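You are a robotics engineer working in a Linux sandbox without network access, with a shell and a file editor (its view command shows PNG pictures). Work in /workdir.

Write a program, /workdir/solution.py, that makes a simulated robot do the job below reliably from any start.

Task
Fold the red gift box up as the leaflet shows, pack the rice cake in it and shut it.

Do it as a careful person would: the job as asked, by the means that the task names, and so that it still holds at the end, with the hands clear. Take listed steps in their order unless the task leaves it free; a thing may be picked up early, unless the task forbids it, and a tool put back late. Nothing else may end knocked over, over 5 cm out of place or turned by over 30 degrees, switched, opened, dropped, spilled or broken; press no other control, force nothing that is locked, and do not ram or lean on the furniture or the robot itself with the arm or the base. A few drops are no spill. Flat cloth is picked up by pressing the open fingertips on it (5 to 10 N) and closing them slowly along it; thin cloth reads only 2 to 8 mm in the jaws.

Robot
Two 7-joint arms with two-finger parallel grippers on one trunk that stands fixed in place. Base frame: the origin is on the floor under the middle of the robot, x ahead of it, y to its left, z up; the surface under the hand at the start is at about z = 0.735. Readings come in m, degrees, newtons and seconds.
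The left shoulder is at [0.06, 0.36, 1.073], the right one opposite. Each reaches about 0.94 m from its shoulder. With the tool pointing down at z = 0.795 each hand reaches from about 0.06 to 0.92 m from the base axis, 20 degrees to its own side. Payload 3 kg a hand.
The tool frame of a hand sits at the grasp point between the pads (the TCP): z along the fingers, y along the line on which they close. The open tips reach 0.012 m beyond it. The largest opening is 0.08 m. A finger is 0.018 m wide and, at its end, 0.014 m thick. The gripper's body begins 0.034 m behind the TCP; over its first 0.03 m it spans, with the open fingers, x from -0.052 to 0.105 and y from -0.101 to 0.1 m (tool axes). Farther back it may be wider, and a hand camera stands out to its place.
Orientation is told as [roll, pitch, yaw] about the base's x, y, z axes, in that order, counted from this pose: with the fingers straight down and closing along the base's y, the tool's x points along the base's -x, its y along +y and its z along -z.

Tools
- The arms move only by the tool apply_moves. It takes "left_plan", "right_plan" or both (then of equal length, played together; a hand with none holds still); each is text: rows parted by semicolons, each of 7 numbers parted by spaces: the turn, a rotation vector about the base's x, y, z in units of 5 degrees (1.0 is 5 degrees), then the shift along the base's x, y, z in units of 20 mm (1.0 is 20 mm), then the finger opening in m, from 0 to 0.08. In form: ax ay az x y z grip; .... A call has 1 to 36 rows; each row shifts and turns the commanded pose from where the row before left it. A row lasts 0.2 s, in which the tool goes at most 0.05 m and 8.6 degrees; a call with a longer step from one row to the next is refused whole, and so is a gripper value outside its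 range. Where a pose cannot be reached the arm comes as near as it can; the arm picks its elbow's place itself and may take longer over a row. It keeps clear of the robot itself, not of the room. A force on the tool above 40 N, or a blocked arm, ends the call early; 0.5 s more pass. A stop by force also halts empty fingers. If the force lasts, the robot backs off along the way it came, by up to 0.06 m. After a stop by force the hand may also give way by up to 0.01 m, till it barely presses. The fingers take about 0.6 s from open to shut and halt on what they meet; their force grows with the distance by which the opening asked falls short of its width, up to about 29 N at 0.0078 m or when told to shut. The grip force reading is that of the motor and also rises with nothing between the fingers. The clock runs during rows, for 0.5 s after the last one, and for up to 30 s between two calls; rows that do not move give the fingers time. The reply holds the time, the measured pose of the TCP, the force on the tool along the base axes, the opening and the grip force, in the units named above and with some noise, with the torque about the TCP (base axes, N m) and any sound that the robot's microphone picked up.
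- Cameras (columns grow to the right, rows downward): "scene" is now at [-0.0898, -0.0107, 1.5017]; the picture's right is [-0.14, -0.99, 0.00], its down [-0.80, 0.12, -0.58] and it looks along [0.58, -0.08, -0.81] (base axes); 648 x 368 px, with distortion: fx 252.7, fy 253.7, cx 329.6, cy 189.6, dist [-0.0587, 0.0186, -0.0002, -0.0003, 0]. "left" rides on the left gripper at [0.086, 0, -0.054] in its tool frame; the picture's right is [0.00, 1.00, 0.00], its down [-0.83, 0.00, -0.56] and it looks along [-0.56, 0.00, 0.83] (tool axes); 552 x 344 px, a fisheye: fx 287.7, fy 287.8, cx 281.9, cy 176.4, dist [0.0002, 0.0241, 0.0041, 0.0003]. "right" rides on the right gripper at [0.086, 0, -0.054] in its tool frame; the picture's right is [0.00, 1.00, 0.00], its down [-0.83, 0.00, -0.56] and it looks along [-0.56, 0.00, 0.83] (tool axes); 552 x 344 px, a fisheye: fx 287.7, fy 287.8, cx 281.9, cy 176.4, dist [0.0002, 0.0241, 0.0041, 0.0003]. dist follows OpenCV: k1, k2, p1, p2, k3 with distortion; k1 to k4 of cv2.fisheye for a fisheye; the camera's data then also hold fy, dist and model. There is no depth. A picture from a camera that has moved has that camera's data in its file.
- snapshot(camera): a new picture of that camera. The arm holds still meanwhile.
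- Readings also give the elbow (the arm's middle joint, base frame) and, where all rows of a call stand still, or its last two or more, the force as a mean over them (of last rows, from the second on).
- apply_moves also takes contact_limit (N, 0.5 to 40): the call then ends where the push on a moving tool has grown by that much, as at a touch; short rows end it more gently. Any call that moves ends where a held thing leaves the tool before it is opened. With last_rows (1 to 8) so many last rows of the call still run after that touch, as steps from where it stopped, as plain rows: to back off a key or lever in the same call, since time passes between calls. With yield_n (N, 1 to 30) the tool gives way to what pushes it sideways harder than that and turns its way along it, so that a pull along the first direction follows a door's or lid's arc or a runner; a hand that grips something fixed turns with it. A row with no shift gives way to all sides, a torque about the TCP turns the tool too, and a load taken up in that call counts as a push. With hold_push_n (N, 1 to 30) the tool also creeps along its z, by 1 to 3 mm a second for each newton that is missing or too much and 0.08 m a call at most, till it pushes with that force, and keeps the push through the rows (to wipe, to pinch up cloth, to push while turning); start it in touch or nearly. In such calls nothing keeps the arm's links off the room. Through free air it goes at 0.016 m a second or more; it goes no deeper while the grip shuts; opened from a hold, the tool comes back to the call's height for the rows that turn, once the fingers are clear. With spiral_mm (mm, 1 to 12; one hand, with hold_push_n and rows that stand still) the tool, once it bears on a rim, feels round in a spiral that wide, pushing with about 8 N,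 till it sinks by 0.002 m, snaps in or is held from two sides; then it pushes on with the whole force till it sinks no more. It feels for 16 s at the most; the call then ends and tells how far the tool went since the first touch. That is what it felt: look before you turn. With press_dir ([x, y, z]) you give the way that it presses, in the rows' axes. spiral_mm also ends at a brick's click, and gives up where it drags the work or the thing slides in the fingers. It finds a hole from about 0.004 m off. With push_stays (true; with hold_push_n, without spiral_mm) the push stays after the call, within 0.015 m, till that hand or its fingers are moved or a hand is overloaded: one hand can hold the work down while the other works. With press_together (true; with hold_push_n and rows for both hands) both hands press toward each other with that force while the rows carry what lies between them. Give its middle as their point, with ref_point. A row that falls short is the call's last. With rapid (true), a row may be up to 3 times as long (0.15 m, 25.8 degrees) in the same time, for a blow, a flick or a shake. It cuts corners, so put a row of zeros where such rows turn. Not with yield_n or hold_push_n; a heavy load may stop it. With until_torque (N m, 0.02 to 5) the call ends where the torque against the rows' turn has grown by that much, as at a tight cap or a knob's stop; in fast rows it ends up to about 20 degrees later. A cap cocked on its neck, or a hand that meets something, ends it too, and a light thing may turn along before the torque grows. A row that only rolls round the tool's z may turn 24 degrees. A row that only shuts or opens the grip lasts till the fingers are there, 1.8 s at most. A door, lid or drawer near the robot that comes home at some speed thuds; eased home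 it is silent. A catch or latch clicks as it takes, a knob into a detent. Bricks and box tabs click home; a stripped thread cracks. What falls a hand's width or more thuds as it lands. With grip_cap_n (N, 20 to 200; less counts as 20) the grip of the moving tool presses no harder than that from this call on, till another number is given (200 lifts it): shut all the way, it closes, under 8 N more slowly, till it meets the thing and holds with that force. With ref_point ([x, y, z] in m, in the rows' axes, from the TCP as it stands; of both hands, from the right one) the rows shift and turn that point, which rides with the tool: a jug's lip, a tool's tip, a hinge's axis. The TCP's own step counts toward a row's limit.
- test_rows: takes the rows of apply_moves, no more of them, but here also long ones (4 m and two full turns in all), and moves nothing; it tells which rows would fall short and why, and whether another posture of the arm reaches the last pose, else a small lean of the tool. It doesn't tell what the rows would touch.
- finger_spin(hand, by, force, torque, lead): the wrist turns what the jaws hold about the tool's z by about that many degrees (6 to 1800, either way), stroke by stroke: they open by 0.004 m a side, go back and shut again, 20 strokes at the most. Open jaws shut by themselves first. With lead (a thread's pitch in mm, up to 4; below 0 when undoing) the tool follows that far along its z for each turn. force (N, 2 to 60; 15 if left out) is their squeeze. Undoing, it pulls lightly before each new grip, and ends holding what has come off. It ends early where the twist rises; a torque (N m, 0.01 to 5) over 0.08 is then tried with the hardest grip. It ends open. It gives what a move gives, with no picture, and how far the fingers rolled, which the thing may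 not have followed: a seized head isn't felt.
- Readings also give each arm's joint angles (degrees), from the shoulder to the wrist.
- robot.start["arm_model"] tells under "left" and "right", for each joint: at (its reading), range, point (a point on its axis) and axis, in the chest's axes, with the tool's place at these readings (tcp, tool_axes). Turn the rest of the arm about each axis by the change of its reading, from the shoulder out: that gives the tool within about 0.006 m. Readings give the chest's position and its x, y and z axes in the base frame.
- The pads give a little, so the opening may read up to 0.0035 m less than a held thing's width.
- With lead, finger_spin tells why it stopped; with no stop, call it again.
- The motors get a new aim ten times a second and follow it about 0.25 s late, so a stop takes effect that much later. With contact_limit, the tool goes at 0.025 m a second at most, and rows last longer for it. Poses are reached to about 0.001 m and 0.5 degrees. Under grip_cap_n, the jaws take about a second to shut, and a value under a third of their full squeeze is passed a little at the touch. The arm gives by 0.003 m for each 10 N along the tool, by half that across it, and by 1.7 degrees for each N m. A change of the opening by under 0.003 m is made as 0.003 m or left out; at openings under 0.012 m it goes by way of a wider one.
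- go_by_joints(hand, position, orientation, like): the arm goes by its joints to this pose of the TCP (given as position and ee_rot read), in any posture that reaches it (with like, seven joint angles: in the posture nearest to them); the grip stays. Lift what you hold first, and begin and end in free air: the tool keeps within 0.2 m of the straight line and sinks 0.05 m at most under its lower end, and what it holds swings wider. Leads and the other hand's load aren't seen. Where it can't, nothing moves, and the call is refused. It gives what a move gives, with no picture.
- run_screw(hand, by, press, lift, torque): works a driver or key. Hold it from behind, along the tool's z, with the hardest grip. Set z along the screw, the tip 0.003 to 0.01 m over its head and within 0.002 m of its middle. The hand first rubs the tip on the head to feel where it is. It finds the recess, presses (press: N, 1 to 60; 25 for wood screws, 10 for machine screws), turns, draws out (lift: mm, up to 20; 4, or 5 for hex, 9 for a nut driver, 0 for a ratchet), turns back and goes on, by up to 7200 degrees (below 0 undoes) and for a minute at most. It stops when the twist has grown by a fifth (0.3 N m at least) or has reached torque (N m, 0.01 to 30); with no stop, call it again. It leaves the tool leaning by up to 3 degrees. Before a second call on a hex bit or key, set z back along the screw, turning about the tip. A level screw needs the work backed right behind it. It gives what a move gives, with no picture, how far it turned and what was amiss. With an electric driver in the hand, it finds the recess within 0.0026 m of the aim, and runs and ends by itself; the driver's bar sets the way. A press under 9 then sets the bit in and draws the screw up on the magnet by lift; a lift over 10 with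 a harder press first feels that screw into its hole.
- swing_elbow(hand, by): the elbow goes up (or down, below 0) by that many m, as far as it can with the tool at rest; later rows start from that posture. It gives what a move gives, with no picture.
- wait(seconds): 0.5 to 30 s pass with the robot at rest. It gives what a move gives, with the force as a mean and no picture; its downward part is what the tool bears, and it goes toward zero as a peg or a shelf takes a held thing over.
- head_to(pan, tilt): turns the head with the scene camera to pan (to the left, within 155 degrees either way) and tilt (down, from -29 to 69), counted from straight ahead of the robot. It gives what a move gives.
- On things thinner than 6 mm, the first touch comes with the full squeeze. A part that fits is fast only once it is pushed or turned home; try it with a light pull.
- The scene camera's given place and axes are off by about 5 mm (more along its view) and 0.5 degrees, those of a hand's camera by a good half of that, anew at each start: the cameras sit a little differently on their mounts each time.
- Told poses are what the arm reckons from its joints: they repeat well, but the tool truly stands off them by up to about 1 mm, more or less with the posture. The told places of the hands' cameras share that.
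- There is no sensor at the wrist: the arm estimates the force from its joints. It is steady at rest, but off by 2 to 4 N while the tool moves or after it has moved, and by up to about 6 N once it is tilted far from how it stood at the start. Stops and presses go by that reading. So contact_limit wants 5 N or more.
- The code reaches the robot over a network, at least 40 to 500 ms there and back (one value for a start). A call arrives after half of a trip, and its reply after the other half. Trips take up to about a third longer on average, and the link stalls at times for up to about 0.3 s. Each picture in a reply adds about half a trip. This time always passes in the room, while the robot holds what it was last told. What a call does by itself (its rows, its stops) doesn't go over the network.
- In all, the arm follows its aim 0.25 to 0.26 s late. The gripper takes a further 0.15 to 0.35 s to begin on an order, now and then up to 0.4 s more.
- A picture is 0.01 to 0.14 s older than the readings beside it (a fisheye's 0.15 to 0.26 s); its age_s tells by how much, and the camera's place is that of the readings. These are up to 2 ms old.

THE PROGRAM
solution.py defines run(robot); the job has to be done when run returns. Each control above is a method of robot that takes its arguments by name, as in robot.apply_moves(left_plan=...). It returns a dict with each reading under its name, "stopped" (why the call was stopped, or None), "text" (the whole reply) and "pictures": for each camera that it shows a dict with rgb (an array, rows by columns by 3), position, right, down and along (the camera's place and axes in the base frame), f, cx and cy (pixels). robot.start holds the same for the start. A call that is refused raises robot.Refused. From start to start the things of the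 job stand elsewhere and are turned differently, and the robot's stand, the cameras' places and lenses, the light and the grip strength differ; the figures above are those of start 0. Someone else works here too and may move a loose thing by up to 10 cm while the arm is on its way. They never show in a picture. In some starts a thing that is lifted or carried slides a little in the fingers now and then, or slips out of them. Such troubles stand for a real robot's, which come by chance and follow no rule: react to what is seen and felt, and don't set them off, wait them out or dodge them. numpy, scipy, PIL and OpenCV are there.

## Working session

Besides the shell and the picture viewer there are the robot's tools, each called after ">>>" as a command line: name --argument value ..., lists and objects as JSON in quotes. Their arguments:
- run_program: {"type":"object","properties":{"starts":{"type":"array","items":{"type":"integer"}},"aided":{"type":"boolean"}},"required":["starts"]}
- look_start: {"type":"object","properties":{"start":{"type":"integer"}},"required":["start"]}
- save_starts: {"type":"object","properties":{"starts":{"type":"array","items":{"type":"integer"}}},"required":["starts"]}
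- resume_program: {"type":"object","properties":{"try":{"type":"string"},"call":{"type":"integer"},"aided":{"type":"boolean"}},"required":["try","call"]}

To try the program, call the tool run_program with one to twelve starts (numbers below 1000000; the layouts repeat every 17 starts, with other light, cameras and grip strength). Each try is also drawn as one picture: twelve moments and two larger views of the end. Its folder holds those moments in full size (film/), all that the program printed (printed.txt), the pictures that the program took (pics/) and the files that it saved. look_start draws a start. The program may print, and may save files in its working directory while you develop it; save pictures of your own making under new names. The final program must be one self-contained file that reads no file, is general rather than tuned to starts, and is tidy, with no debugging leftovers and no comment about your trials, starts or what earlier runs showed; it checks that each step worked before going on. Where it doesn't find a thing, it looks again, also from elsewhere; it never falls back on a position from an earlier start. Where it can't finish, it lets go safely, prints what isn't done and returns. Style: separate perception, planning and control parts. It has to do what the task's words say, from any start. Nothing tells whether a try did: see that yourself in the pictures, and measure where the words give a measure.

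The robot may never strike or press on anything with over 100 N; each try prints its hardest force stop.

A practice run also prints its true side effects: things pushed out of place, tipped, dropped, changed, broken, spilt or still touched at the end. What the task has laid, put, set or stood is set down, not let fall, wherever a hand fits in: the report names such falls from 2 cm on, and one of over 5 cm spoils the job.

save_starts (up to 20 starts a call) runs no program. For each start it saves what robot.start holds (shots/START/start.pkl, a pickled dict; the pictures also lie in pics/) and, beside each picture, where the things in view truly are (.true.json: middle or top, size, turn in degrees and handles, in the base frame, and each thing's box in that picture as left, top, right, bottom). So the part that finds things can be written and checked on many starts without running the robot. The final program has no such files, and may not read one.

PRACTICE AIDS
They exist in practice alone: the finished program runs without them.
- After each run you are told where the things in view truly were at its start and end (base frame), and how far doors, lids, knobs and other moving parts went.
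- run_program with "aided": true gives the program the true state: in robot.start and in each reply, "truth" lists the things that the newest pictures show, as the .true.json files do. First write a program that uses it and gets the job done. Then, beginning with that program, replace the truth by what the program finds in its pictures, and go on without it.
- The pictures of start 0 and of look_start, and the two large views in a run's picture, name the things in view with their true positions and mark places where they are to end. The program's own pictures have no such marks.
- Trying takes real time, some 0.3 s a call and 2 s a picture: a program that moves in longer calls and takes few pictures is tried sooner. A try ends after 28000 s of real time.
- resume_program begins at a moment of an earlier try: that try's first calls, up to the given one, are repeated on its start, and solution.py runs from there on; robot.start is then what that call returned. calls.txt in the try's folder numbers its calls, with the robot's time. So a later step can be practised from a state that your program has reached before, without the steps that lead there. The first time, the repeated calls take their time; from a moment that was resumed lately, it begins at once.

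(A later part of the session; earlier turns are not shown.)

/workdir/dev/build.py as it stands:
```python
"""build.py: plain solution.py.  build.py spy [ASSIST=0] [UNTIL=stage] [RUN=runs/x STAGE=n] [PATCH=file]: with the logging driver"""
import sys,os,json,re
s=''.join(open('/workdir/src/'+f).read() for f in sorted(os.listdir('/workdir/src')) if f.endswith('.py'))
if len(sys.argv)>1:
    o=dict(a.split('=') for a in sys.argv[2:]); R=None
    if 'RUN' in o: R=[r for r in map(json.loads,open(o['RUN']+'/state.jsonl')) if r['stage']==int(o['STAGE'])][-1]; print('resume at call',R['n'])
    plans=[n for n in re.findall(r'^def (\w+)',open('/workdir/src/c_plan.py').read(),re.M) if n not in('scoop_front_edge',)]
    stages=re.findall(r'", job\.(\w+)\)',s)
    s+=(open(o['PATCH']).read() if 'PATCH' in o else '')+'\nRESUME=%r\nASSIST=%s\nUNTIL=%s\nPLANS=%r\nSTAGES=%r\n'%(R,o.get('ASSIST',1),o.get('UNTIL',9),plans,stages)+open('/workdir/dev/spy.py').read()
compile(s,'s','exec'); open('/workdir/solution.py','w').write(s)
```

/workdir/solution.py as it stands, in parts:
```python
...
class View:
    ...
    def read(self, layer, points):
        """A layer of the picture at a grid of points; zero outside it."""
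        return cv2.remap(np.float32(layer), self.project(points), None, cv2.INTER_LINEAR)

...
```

```bash
cd /workdir && export OMP_NUM_THREADS=1 OPENBLAS_NUM_THREADS=1 && python3 dev/build.py && wc -l solution.py && python3 dev/wrap.py; python3 -c "import ast;ast.parse(open('solution.py').read())"; ls runs | tail -20
```

```text
1989 solution.py
065_start309
065_start310
065_start311
065_start312
065_start313
065_start314
065_start315
065_start316
065_start317
065_start321
066_start316
067_start316
068_start316
069_start316
070_start316
071_start316
072_start316
073_start316
074_start316
075_start308
```

```bash
cd /workdir && grep -n "^def \|^class \|^    def " src/d_job.py && wc -l src/*.py
```

```text
13:class GiveUp(Exception):
17:class Job:
18:    def __init__(self, robot):
27:    def now(self, side):
30:    def angle(self, crease):
33:    def wall_and_lid(self):
36:    def expect(self, angles, shift=0):
39:    def play(self, side, beats, later=(), **options):
54:    def within_reach(self, side, plans):
63:    def bear_down(self, side, hand, force):
69:    def back_off(self):
76:    def look(self, changed=()):
87:    def attempt(self, what, step, *arguments):
101:    def folded(self, crease, expected, least):
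107:    def hold(self, side, hand, plan):
118:    def hold_front_wall(self, side=PLAIN):
121:    def hold_right_wall(self):
124:    def hold_left_wall(self):
127:    def hold_lid(self, low):
130:    def regrip_lid(self, changed, low):
138:    def survey(self):
155:    def search_cake(self):
168:    def make_room(self):
176:    def move_cake_aside(self):
184:    def workplace(self):
189:    def fold_long_walls(self):
199:    def overhang(self):
202:    def slide_to_edge(self):
210:    def offer_front_edge(self, side):
217:    def press_blank(self, side, u, force):
221:    def ease_back_crease(self, side):
230:    def fold_front_wall(self, side):
238:    def fold_back_wall(self, side):
247:    def carry_box(self, side):
257:    def fold_ears_and_flaps(self):
270:    def hold_for_side(self, side):
276:    def fold_ear(self, side, end):
282:    def raise_side(self, side):
289:    def fold_double_walls(self):
296:    def bar_left_side(self):
310:    def right_back_wall(self):
316:    def lift_bar(self):
321:    def fold_double_wall(self, side):
339:    def latch(self, side):
359:    def open_lid(self):
365:    def push_lid_back(self):
370:    def holds_cake(self):
373:    def cake_stays(self):
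381:    def pick_cake(self):
399:    def set_cake_down(self, place):
404:    def pack_cake(self):
408:    def lay_cake(self):
420:    def fold_lid_flaps(self):
431:    def right_lid(self):
436:    def fold_tuck(self):
441:    def fold_wing(self, side):
451:    def shut_lid(self):
454:    def close_lid(self):
464:    def guide_wings(self):
470:    def tuck_flap_in(self):
479:    def lid_stays_down(self):
490:    def let_go(self):
499:def run(robot):
  370 src/a_control.py
  491 src/b_perception.py
  611 src/c_plan.py
  517 src/d_job.py
 1989 total
```

>>> run_program --starts '[408,409,410,411,412,413,414,418,420,421,422,424]'

```text
start 408: the program ran to its end; ended at 471 s after 242 calls; force stops 0; side effects: none; picture: runs/076_start408/film.png
truly, at the start (base frame, m): red gift box middle [0.386, -0.191, 0.745], turned -89.0 degrees; rice cake middle [0.488, 0.083, 0.765], turned -3.0 degrees; red gift box inside top [0.39, -0.191, 0.747], turned -89.0 degrees; gift box leaflet middle [0.749, -0.184, 0.877], turned -89.0 degrees; red gift box right wall top middle [0.389, -0.352, 0.745], turned to -0.0 degrees (shut 90.0, open 0.0); red gift box right inner wall middle [0.39, -0.384, 0.745], turned to -0.0 degrees (shut 90.0, open 0.0); red gift box right outer wall middle [0.388, -0.319, 0.745], turned to 0.0 degrees (shut 90.0, open 0.0); red gift box right back ear middle [0.462, -0.305, 0.745], turned to 0.0 degrees (shut 90.0, open 0.0); red gift box right front ear middle [0.314, -0.308, 0.745], turned to -0.0 degrees (shut 90.0, open 0.0); red gift box left lid wing middle [0.534, -0.08, 0.745], turned to 0.0 degrees (shut 90.0, open 0.0); red gift box right lid wing middle [0.538, -0.297, 0.745], turned to 0.0 degrees (shut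 90.0, open 0.0); red gift box tuck flap middle [0.607, -0.187, 0.745], turned to -0.0 degrees (shut 90.0, open 0.0); red gift box back wall middle [0.462, -0.19, 0.745], turned to -0.0 degrees (shut 90.0, open 0.0); red gift box left back ear middle [0.458, -0.075, 0.745], turned to 0.0 degrees (shut 90.0, open 0.0); gift box work board middle [0.571, -0.188, 0.739], turned -89.0 degrees; red gift box front wall middle [0.31, -0.193, 0.745], turned to 0.0 degrees (shut 90.0, open 0.0)
truly, at the end (base frame, m): red gift box right wall top middle [0.459, -0.269, 0.805], turned to 88.6 degrees (shut 90.0, open 0.0); red gift box left wall top middle [0.474, -0.079, 0.805], turned to 82.7 degrees (shut 90.0, open 0.0); red gift box right outer wall middle [0.459, -0.272, 0.775], turned to 89.5 degrees (shut 90.0, open 0.0); red gift box left outer wall middle [0.474, -0.076, 0.775], turned to 89.6 degrees (shut 90.0, open 0.0); red gift box right inner wall middle [0.459, -0.265, 0.776], turned to 90.7 degrees (shut 90.0, open 0.0); red gift box left inner wall middle [0.474, -0.083, 0.777], turned to 96.6 degrees (shut 90.0, open 0.0); red gift box lid middle [0.467, -0.174, 0.803], turned to 91.4 degrees (shut 90.0, open 0.0); red gift box front wall middle [0.42, -0.17, 0.775], turned to 89.5 degrees (shut 90.0, open 0.0); gift box work board middle [0.571, -0.188, 0.739], turned -89.0 degrees; gift box leaflet middle [0.75, -0.184, 0.877], turned -89.0 degrees
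truly, parts that move: red gift box right wall top turns from 90 (shut) to 0 (open) degrees: -0 at the start, -0 to 92.2 on the way, 88.6 at the end; red gift box right inner wall turns from 90 (shut) to 0 (open) degrees: -0 at the start, -0 to 110.7 on the way, 90.7 at the end; red gift box right outer wall turns from 90 (shut) to 0 (open) degrees: 0 at the start, 0 to 90.4 on the way, 89.5 at the end; red gift box right back ear turns from 90 (shut) to 0 (open) degrees: 0 at the start, -0.1 to 89.9 on the way, 89.4 at the end; red gift box right front ear turns from 90 (shut) to 0 (open) degrees: -0 at the start, -0 to 89.8 on the way, 89.4 at the end; red gift box left lid wing turns from 90 (shut) to 0 (open) degrees: 0 at the start, 0 to 102.7 on the way, 88.9 at the end; red gift box right lid wing turns from 90 (shut) to 0 (open) degrees: 0 at the start, -0.7 to 121.7 on the way, 88.9 at the end; red gift box tuck flap turns from 90 (shut) to 0 (open) degrees: -0 at the start, -1.5 to 111.5 on the way, 88.7 at the end
Trying to guide the wings into the box: it has not worked yet.
The box is folded, packed and shut.

start 409: the program ran to its end; ended at 410 s after 216 calls; force stops 0; side effects: none; picture: runs/076_start409/film.png
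truly, at the start (base frame, m): red gift box middle [0.425, -0.085, 0.745], turned -91.0 degrees; rice cake middle [0.563, 0.227, 0.761], turned 50.0 degrees; red gift box inside top [0.429, -0.085, 0.747], turned -91.0 degrees; red gift box right back ear middle [0.499, -0.201, 0.745], turned to 0.0 degrees (shut 90.0, open 0.0); red gift box right lid wing middle [0.574, -0.195, 0.745], turned to 0.0 degrees (shut 90.0, open 0.0); red gift box right outer wall middle [0.424, -0.213, 0.745], turned to 0.0 degrees (shut 90.0, open 0.0); red gift box right wall top middle [0.424, -0.246, 0.745], turned to -0.0 degrees (shut 90.0, open 0.0); red gift box back wall middle [0.501, -0.086, 0.745], turned to -0.0 degrees (shut 90.0, open 0.0); red gift box lid middle [0.576, -0.086, 0.745], turned to -0.0 degrees (shut 90.0, open 0.0); red gift box right inner wall middle [0.423, -0.278, 0.745], turned to -0.0 degrees (shut 90.0, open 0.0); gift box work board middle [0.61, -0.087, 0.739], turned -91.0 degrees; red gift box tuck flap middle [0.646, -0.087, 0.745], turned to -0.0 degrees (shut 90.0, open 0.0); red gift box right front ear middle [0.35, -0.199, 0.745], turned to -0.0 degrees (shut 90.0, open 0.0); red gift box left inner wall middle [0.427, 0.108, 0.745], turned to -0.0 degrees (shut 90.0, open 0.0); gift box leaflet middle [0.789, -0.089, 0.877], turned -91.0 degrees; red gift box left wall top middle [0.427, 0.076, 0.745], turned to -0.0 degrees (shut 90.0, open 0.0)
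truly, at the end (base frame, m): red gift box right wall top middle [0.478, -0.263, 0.805], turned to 83.2 degrees (shut 90.0, open 0.0); red gift box left wall top middle [0.474, -0.072, 0.805], turned to 84.0 degrees (shut 90.0, open 0.0); red gift box right outer wall middle [0.478, -0.266, 0.775], turned to 89.6 degrees (shut 90.0, open 0.0); red gift box left outer wall middle [0.474, -0.069, 0.775], turned to 89.5 degrees (shut 90.0, open 0.0); red gift box right inner wall middle [0.478, -0.259, 0.777], turned to 96.1 degrees (shut 90.0, open 0.0); red gift box left inner wall middle [0.474, -0.076, 0.776], turned to 95.2 degrees (shut 90.0, open 0.0); red gift box lid middle [0.478, -0.167, 0.803], turned to 91.5 degrees (shut 90.0, open 0.0); gift box work board middle [0.611, -0.087, 0.739], turned -91.0 degrees; red gift box tuck flap middle [0.433, -0.168, 0.776], turned to 88.0 degrees (shut 90.0, open 0.0); red gift box front wall middle [0.43, -0.168, 0.775], turned to 89.5 degrees (shut 90.0, open 0.0); gift box leaflet middle [0.789, -0.089, 0.877], turned -91.0 degrees
truly, parts that move: red gift box right back ear turns from 90 (shut) to 0 (open) degrees: 0 at the start, -0.1 to 89.8 on the way, 89.4 at the end; red gift box right lid wing turns from 90 (shut) to 0 (open) degrees: 0 at the start, -0.7 to 113.1 on the way, 88.9 at the end; red gift box right outer wall turns from 90 (shut) to 0 (open) degrees: 0 at the start, 0 to 90.4 on the way, 89.6 at the end; red gift box right wall top turns from 90 (shut) to 0 (open) degrees: -0 at the start, -0 to 92.1 on the way, 83.2 at the end; red gift box back wall turns from 90 (shut) to 0 (open) degrees: -0 at the start, -0 to 97.2 on the way, 89.6 at the end; red gift box lid turns from 90 (shut)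 to 0 (open) degrees: -0 at the start, -51.3 to 91.5 on the way, 91.5 at the end; red gift box right inner wall turns from 90 (shut) to 0 (open) degrees: -0 at the start, -0 to 110.7 on the way, 96.1 at the end; red gift box tuck flap turns from 90 (shut) to 0 (open) degrees: -0 at the start, -1.5 to 125.3 on the way, 88 at the end
The box is folded, packed and shut.

start 410: the program ran to its end; ended at 472 s after 228 calls; force stops 0; side effects: none; picture: runs/076_start410/film.png
truly, at the start (base frame, m): red gift box middle [0.37, -0.021, 0.745], turned -90.0 degrees; rice cake middle [0.546, 0.253, 0.765], turned -139.0 degrees; red gift box inside top [0.374, -0.021, 0.747], turned -90.0 degrees; red gift box right lid wing middle [0.52, -0.128, 0.745], turned to 0.0 degrees (shut 90.0, open 0.0); gift box leaflet middle [0.734, -0.019, 0.877], turned -90.0 degrees; red gift box right back ear middle [0.445, -0.135, 0.745], turned to 0.0 degrees (shut 90.0, open 0.0); red gift box left inner wall middle [0.369, 0.172, 0.745], turned to -0.0 degrees (shut 90.0, open 0.0); red gift box lid middle [0.521, -0.02, 0.745], turned to -0.0 degrees (shut 90.0, open 0.0); red gift box tuck flap middle [0.591, -0.02, 0.745], turned to -0.0 degrees (shut 90.0, open 0.0); red gift box left lid wing middle [0.52, 0.088, 0.745], turned to 0.0 degrees (shut 90.0, open 0.0); gift box work board middle [0.555, -0.02, 0.739], turned -90.0 degrees; red gift box left back ear middle [0.444, 0.095, 0.745], turned to 0.0 degrees (shut 90.0, open 0.0); red gift box left wall top middle [0.37, 0.14, 0.745], turned to -0.0 degrees (shut 90.0, open 0.0); red gift box back wall middle [0.446, -0.02, 0.745], turned to -0.0 degrees (shut 90.0, open 0.0); red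 gift box right outer wall middle [0.37, -0.149, 0.745], turned to 0.0 degrees (shut 90.0, open 0.0); red gift box right wall top middle [0.371, -0.181, 0.745], turned to -0.0 degrees (shut 90.0, open 0.0)
truly, at the end (base frame, m): red gift box right wall top middle [0.452, -0.256, 0.805], turned to 78.8 degrees (shut 90.0, open 0.0); red gift box left wall top middle [0.456, -0.065, 0.805], turned to 88.4 degrees (shut 90.0, open 0.0); red gift box right outer wall middle [0.452, -0.259, 0.775], turned to 89.6 degrees (shut 90.0, open 0.0); red gift box left outer wall middle [0.456, -0.062, 0.775], turned to 89.5 degrees (shut 90.0, open 0.0); red gift box right inner wall middle [0.453, -0.252, 0.777], turned to 100.4 degrees (shut 90.0, open 0.0); red gift box left lid wing middle [0.458, -0.073, 0.782], turned to 88.9 degrees (shut 90.0, open 0.0); red gift box left inner wall middle [0.456, -0.069, 0.776], turned to 90.9 degrees (shut 90.0, open 0.0); gift box work board middle [0.556, -0.02, 0.739], turned -90.0 degrees; red gift box lid middle [0.456, -0.161, 0.803], turned to 91.5 degrees (shut 90.0, open 0.0); red gift box front wall middle [0.407, -0.16, 0.775], turned to 89.5 degrees (shut 90.0, open 0.0); gift box leaflet middle [0.734, -0.019, 0.877], turned -90.0 degrees
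truly, parts that move: red gift box right lid wing turns from 90 (shut) to 0 (open) degrees: 0 at the start, -0.8 to 109.9 on the way, 88.9 at the end; red gift box right back ear turns from 90 (shut) to 0 (open) degrees: 0 at the start, -0.1 to 89.8 on the way, 89.4 at the end; red gift box left inner wall turns from 90 (shut) to 0 (open) degrees: -0 at the start, -0 to 106.6 on the way, 90.9 at the end; red gift box lid turns from 90 (shut) to 0 (open) degrees: -0 at the start, -51.7 to 91.5 on the way, 91.5 at the end; red gift box tuck flap turns from 90 (shut) to 0 (open) degrees: -0 at the start, -1.5 to 124.3 on the way, 88 at the end; red gift box left lid wing turns from 90 (shut) to 0 (open) degrees: 0 at the start, 0 to 112.7 on the way, 88.9 at the end; red gift box left back ear turns from 90 (shut) to 0 (open) degrees: 0 at the start, 0 to 92 on the way, 89.4 at the end; red gift box left wall top turns from 90 (shut) to 0 (open) degrees: -0 at the start, -0.4 to 98.2 on the way, 88.4 at the end
Trying to fold the right double wall: it has not worked yet.
Trying to fold the right double wall: it has not worked yet.
The box is folded, packed and shut.

start 411: the program ran to its end; ended at 398 s after 221 calls; force stops 0; side effects: none; picture: runs/076_start411/film.png
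truly, at the start (base frame, m): red gift box middle [0.409, -0.23, 0.745], turned -88.0 degrees; rice cake middle [0.55, 0.029, 0.765], turned -34.0 degrees; red gift box inside top [0.413, -0.23, 0.747], turned -88.0 degrees; red gift box left lid wing middle [0.556, -0.117, 0.745], turned to 0.0 degrees (shut 90.0, open 0.0); red gift box left back ear middle [0.48, -0.113, 0.745], turned to 0.0 degrees (shut 90.0, open 0.0); red gift box left inner wall middle [0.404, -0.037, 0.745], turned to -0.0 degrees (shut 90.0, open 0.0); red gift box left wall top middle [0.405, -0.069, 0.745], turned to -0.0 degrees (shut 90.0, open 0.0); red gift box left outer wall middle [0.405, -0.102, 0.745], turned to 0.0 degrees (shut 90.0, open 0.0); gift box leaflet middle [0.773, -0.219, 0.877], turned -88.0 degrees; red gift box lid middle [0.56, -0.226, 0.745], turned to -0.0 degrees (shut 90.0, open 0.0); red gift box right inner wall middle [0.415, -0.423, 0.745], turned to -0.0 degrees (shut 90.0, open 0.0); red gift box right back ear middle [0.487, -0.343, 0.745], turned to 0.0 degrees (shut 90.0, open 0.0); red gift box tuck flap middle [0.63, -0.223, 0.745], turned to -0.0 degrees (shut 90.0, open 0.0); red gift box right wall top middle [0.414, -0.391, 0.745], turned to -0.0 degrees (shut 90.0, open 0.0); gift box work board middle [0.594, -0.225, 0.739], turned -88.0 degrees; red gift box right outer wall middle [0.413, -0.358, 0.745], turned to 0.0 degrees (shut 90.0, open 0.0)
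truly, at the end (base frame, m): red gift box left wall top middle [0.434, -0.123, 0.805], turned to 88.6 degrees (shut 90.0, open 0.0); red gift box right wall top middle [0.416, -0.313, 0.805], turned to 84.5 degrees (shut 90.0, open 0.0); red gift box left outer wall middle [0.434, -0.12, 0.775], turned to 89.5 degrees (shut 90.0, open 0.0); red gift box right outer wall middle [0.415, -0.316, 0.775], turned to 89.5 degrees (shut 90.0, open 0.0); red gift box right inner wall middle [0.416, -0.309, 0.776], turned to 94.7 degrees (shut 90.0, open 0.0); red gift box left inner wall middle [0.433, -0.127, 0.776], turned to 90.7 degrees (shut 90.0, open 0.0); red gift box lid middle [0.426, -0.218, 0.803], turned to 91.5 degrees (shut 90.0, open 0.0); red gift box front wall middle [0.378, -0.214, 0.775], turned to 89.5 degrees (shut 90.0, open 0.0); gift box work board middle [0.594, -0.225, 0.739], turned -88.0 degrees; gift box leaflet middle [0.773, -0.219, 0.877], turned -88.0 degrees
truly, parts that move: red gift box left lid wing turns from 90 (shut) to 0 (open) degrees: 0 at the start, 0 to 103.4 on the way, 88.9 at the end; red gift box left back ear turns from 90 (shut) to 0 (open) degrees: 0 at the start, 0 to 90.3 on the way, 89.4 at the end; red gift box left inner wall turns from 90 (shut) to 0 (open) degrees: -0 at the start, -0 to 109.2 on the way, 90.7 at the end; red gift box left wall top turns from 90 (shut) to 0 (open) degrees: -0 at the start, -0.3 to 98.1 on the way, 88.6 at the end; red gift box left outer wall turns from 90 (shut) to 0 (open) degrees: 0 at the start, 0 to 90.5 on the way, 89.5 at the end; red gift box lid turns from 90 (shut) to 0 (open) degrees: -0 at the start, -51.6 to 91.5 on the way, 91.5 at the end; red gift box right inner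 wall turns from 90 (shut) to 0 (open) degrees: -0 at the start, -0 to 109.5 on the way, 94.7 at the end; red gift box right back ear turns from 90 (shut) to 0 (open) degrees: 0 at the start, -0.1 to 89.9 on the way, 89.4 at the end
Trying to guide the wings into the box: it has not worked yet.
The box is folded, packed and shut.

start 412: the program ran to its end; ended at 393 s after 264 calls; force stops 1, the hardest at 40 N; side effects: gift roll broken; picture: runs/076_start412/film.png
truly, at the start (base frame, m): red gift box middle [0.376, -0.14, 0.745], turned -86.0 degrees; rice cake middle [0.486, 0.136, 0.765], turned -11.0 degrees; red gift box inside top [0.38, -0.14, 0.747], turned -86.0 degrees; red gift box right back ear middle [0.457, -0.25, 0.745], turned to 0.0 degrees (shut 90.0, open 0.0); red gift box right lid wing middle [0.532, -0.239, 0.745], turned to 0.0 degrees (shut 90.0, open 0.0); red gift box right outer wall middle [0.384, -0.268, 0.745], turned to 0.0 degrees (shut 90.0, open 0.0); red gift box right wall top middle [0.386, -0.301, 0.745], turned to -0.0 degrees (shut 90.0, open 0.0); red gift box right inner wall middle [0.388, -0.333, 0.745], turned to -0.0 degrees (shut 90.0, open 0.0); red gift box back wall middle [0.452, -0.135, 0.745], turned to -0.0 degrees (shut 90.0, open 0.0); red gift box lid middle [0.526, -0.131, 0.745], turned to -0.0 degrees (shut 90.0, open 0.0); gift box work board middle [0.56, -0.129, 0.739], turned -86.0 degrees; red gift box right front ear middle [0.308, -0.259, 0.745], turned to -0.0 degrees (shut 90.0, open 0.0); red gift box tuck flap middle [0.596, -0.126, 0.745], turned to -0.0 degrees (shut 90.0, open 0.0); gift box leaflet middle [0.739, -0.118, 0.877], turned -86.0 degrees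; red gift box left lid wing middle [0.519, -0.023, 0.745], turned to 0.0 degrees (shut 90.0, open 0.0); red gift box front wall middle [0.3, -0.145, 0.745], turned to 0.0 degrees (shut 90.0, open 0.0)
truly, at the end (base frame, m): red gift box middle [0.468, -0.245, 0.745], turned -115.0 degrees; rice cake middle [0.475, -0.234, 0.767], turned -92.0 degrees; red gift box inside top [0.472, -0.247, 0.747], turned -115.0 degrees; red gift box left lid wing middle [0.575, -0.187, 0.846], turned to 57.1 degrees (shut 90.0, open 0.0); red gift box lid middle [0.543, -0.281, 0.832], turned to -51.1 degrees (shut 90.0, open 0.0); red gift box tuck flap middle [0.594, -0.305, 0.875], turned to -1.0 degrees (shut 90.0, open 0.0); red gift box left wall top middle [0.509, -0.159, 0.804], turned to 90.2 degrees (shut 90.0, open 0.0); red gift box front wall middle [0.425, -0.225, 0.775], turned to 89.0 degrees (shut 90.0, open 0.0); red gift box left inner wall middle [0.507, -0.163, 0.776], turned to 89.1 degrees (shut 90.0, open 0.0); red gift box back wall middle [0.51, -0.265, 0.775], turned to 88.9 degrees (shut 90.0, open 0.0); red gift box right wall top middle [0.427, -0.331, 0.805], turned to 85.5 degrees (shut 90.0, open 0.0); red gift box left outer wall middle [0.51, -0.156, 0.775], turned to 89.5 degrees (shut 90.0, open 0.0); red gift box right lid wing middle [0.496, -0.379, 0.832], turned to 0.2 degrees (shut 90.0, open 0.0); red gift box right inner wall middle [0.429, -0.328, 0.776], turned to 93.8 degrees (shut 90.0, open 0.0); red gift box right outer wall middle [0.426, -0.334, 0.775], turned to 89.5 degrees (shut 90.0, open 0.0); gift box work board middle [0.561, -0.129, 0.739], turned -86.0 degrees
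truly, parts that move: red gift box right back ear turns from 90 (shut) to 0 (open) degrees: 0 at the start, -0.2 to 89.8 on the way, 89.4 at the end; red gift box right lid wing turns from 90 (shut) to 0 (open) degrees: 0 at the start, -0.5 to 0.2 on the way, 0.2 at the end; red gift box right outer wall turns from 90 (shut) to 0 (open) degrees: 0 at the start, 0 to 90.4 on the way, 89.5 at the end; red gift box right wall top turns from 90 (shut) to 0 (open) degrees: -0 at the start, -0 to 92.2 on the way, 85.5 at the end; red gift box right inner wall turns from 90 (shut) to 0 (open) degrees: -0 at the start, -0 to 109.4 on the way, 93.8 at the end; red gift box back wall turns from 90 (shut) to 0 (open) degrees: -0 at the start, -0 to 97.7 on the way, 88.9 at the end; red gift box lid turns from 90 (shut) to 0 (open) degrees: -0 at the start, -52.7 to 4.9 on the way, -51.1 at the end; red gift box right front ear turns from 90 (shut) to 0 (open) degrees: -0 at the start, -0 to 89.8 on the way, 89.4 at the end
Trying to pick the rice cake up: it has not worked yet.
Trying to pick the rice cake up: it has not worked yet.
Trying to pack the rice cake: it has not worked yet.
Trying to pick the rice cake up: it has not worked yet.
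Trying to pick the rice cake up: it has not worked yet.
Trying to pack the rice cake: a hand fell short.
Trying to pack the rice cake: a hand fell short.
Stopped: could not pack the rice cake. Not done: packing the rice cake, lid wings and tuck flap, shutting the lid.

start 413: the program ran to its end; ended at 394 s after 217 calls; force stops 0; side effects: none; picture: runs/076_start413/film.png
truly, at the start (base frame, m): red gift box middle [0.464, -0.135, 0.745], turned -88.0 degrees; rice cake middle [0.605, 0.141, 0.765], turned 11.0 degrees; red gift box inside top [0.468, -0.135, 0.747], turned -88.0 degrees; red gift box left inner wall middle [0.457, 0.058, 0.745], turned to -0.0 degrees (shut 90.0, open 0.0); red gift box left wall top middle [0.458, 0.026, 0.745], turned to -0.0 degrees (shut 90.0, open 0.0); red gift box left outer wall middle [0.459, -0.007, 0.745], turned to 0.0 degrees (shut 90.0, open 0.0); red gift box left back ear middle [0.534, -0.017, 0.745], turned to 0.0 degrees (shut 90.0, open 0.0); red gift box left lid wing middle [0.61, -0.021, 0.745], turned to 0.0 degrees (shut 90.0, open 0.0); red gift box left front ear middle [0.385, -0.023, 0.745], turned to -0.0 degrees (shut 90.0, open 0.0); red gift box right inner wall middle [0.472, -0.328, 0.745], turned to -0.0 degrees (shut 90.0, open 0.0); red gift box right wall top middle [0.471, -0.296, 0.745], turned to -0.0 degrees (shut 90.0, open 0.0); red gift box right outer wall middle [0.469, -0.263, 0.745], turned to 0.0 degrees (shut 90.0, open 0.0); red gift box right back ear middle [0.543, -0.247, 0.745], turned to 0.0 degrees (shut 90.0, open 0.0); red gift box right lid wing middle [0.618, -0.237, 0.745], turned to 0.0 degrees (shut 90.0, open 0.0); red gift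 box back wall middle [0.54, -0.132, 0.745], turned to -0.0 degrees (shut 90.0, open 0.0); red gift box right front ear middle [0.394, -0.253, 0.745], turned to -0.0 degrees (shut 90.0, open 0.0)
truly, at the end (base frame, m): red gift box right wall top middle [0.464, -0.254, 0.805], turned to 83.7 degrees (shut 90.0, open 0.0); red gift box left wall top middle [0.463, -0.064, 0.805], turned to 81.7 degrees (shut 90.0, open 0.0); red gift box right outer wall middle [0.464, -0.258, 0.775], turned to 89.6 degrees (shut 90.0, open 0.0); red gift box left outer wall middle [0.463, -0.061, 0.775], turned to 89.6 degrees (shut 90.0, open 0.0); red gift box right inner wall middle [0.464, -0.251, 0.776], turned to 95.5 degrees (shut 90.0, open 0.0); red gift box left lid wing middle [0.465, -0.072, 0.781], turned to 89.0 degrees (shut 90.0, open 0.0); red gift box left inner wall middle [0.463, -0.068, 0.777], turned to 97.5 degrees (shut 90.0, open 0.0); red gift box lid middle [0.464, -0.159, 0.802], turned to 91.5 degrees (shut 90.0, open 0.0); red gift box front wall middle [0.417, -0.159, 0.775], turned to 89.5 degrees (shut 90.0, open 0.0); gift box work board middle [0.65, -0.128, 0.739], turned -88.0 degrees; gift box leaflet middle [0.828, -0.121, 0.877], turned -88.0 degrees
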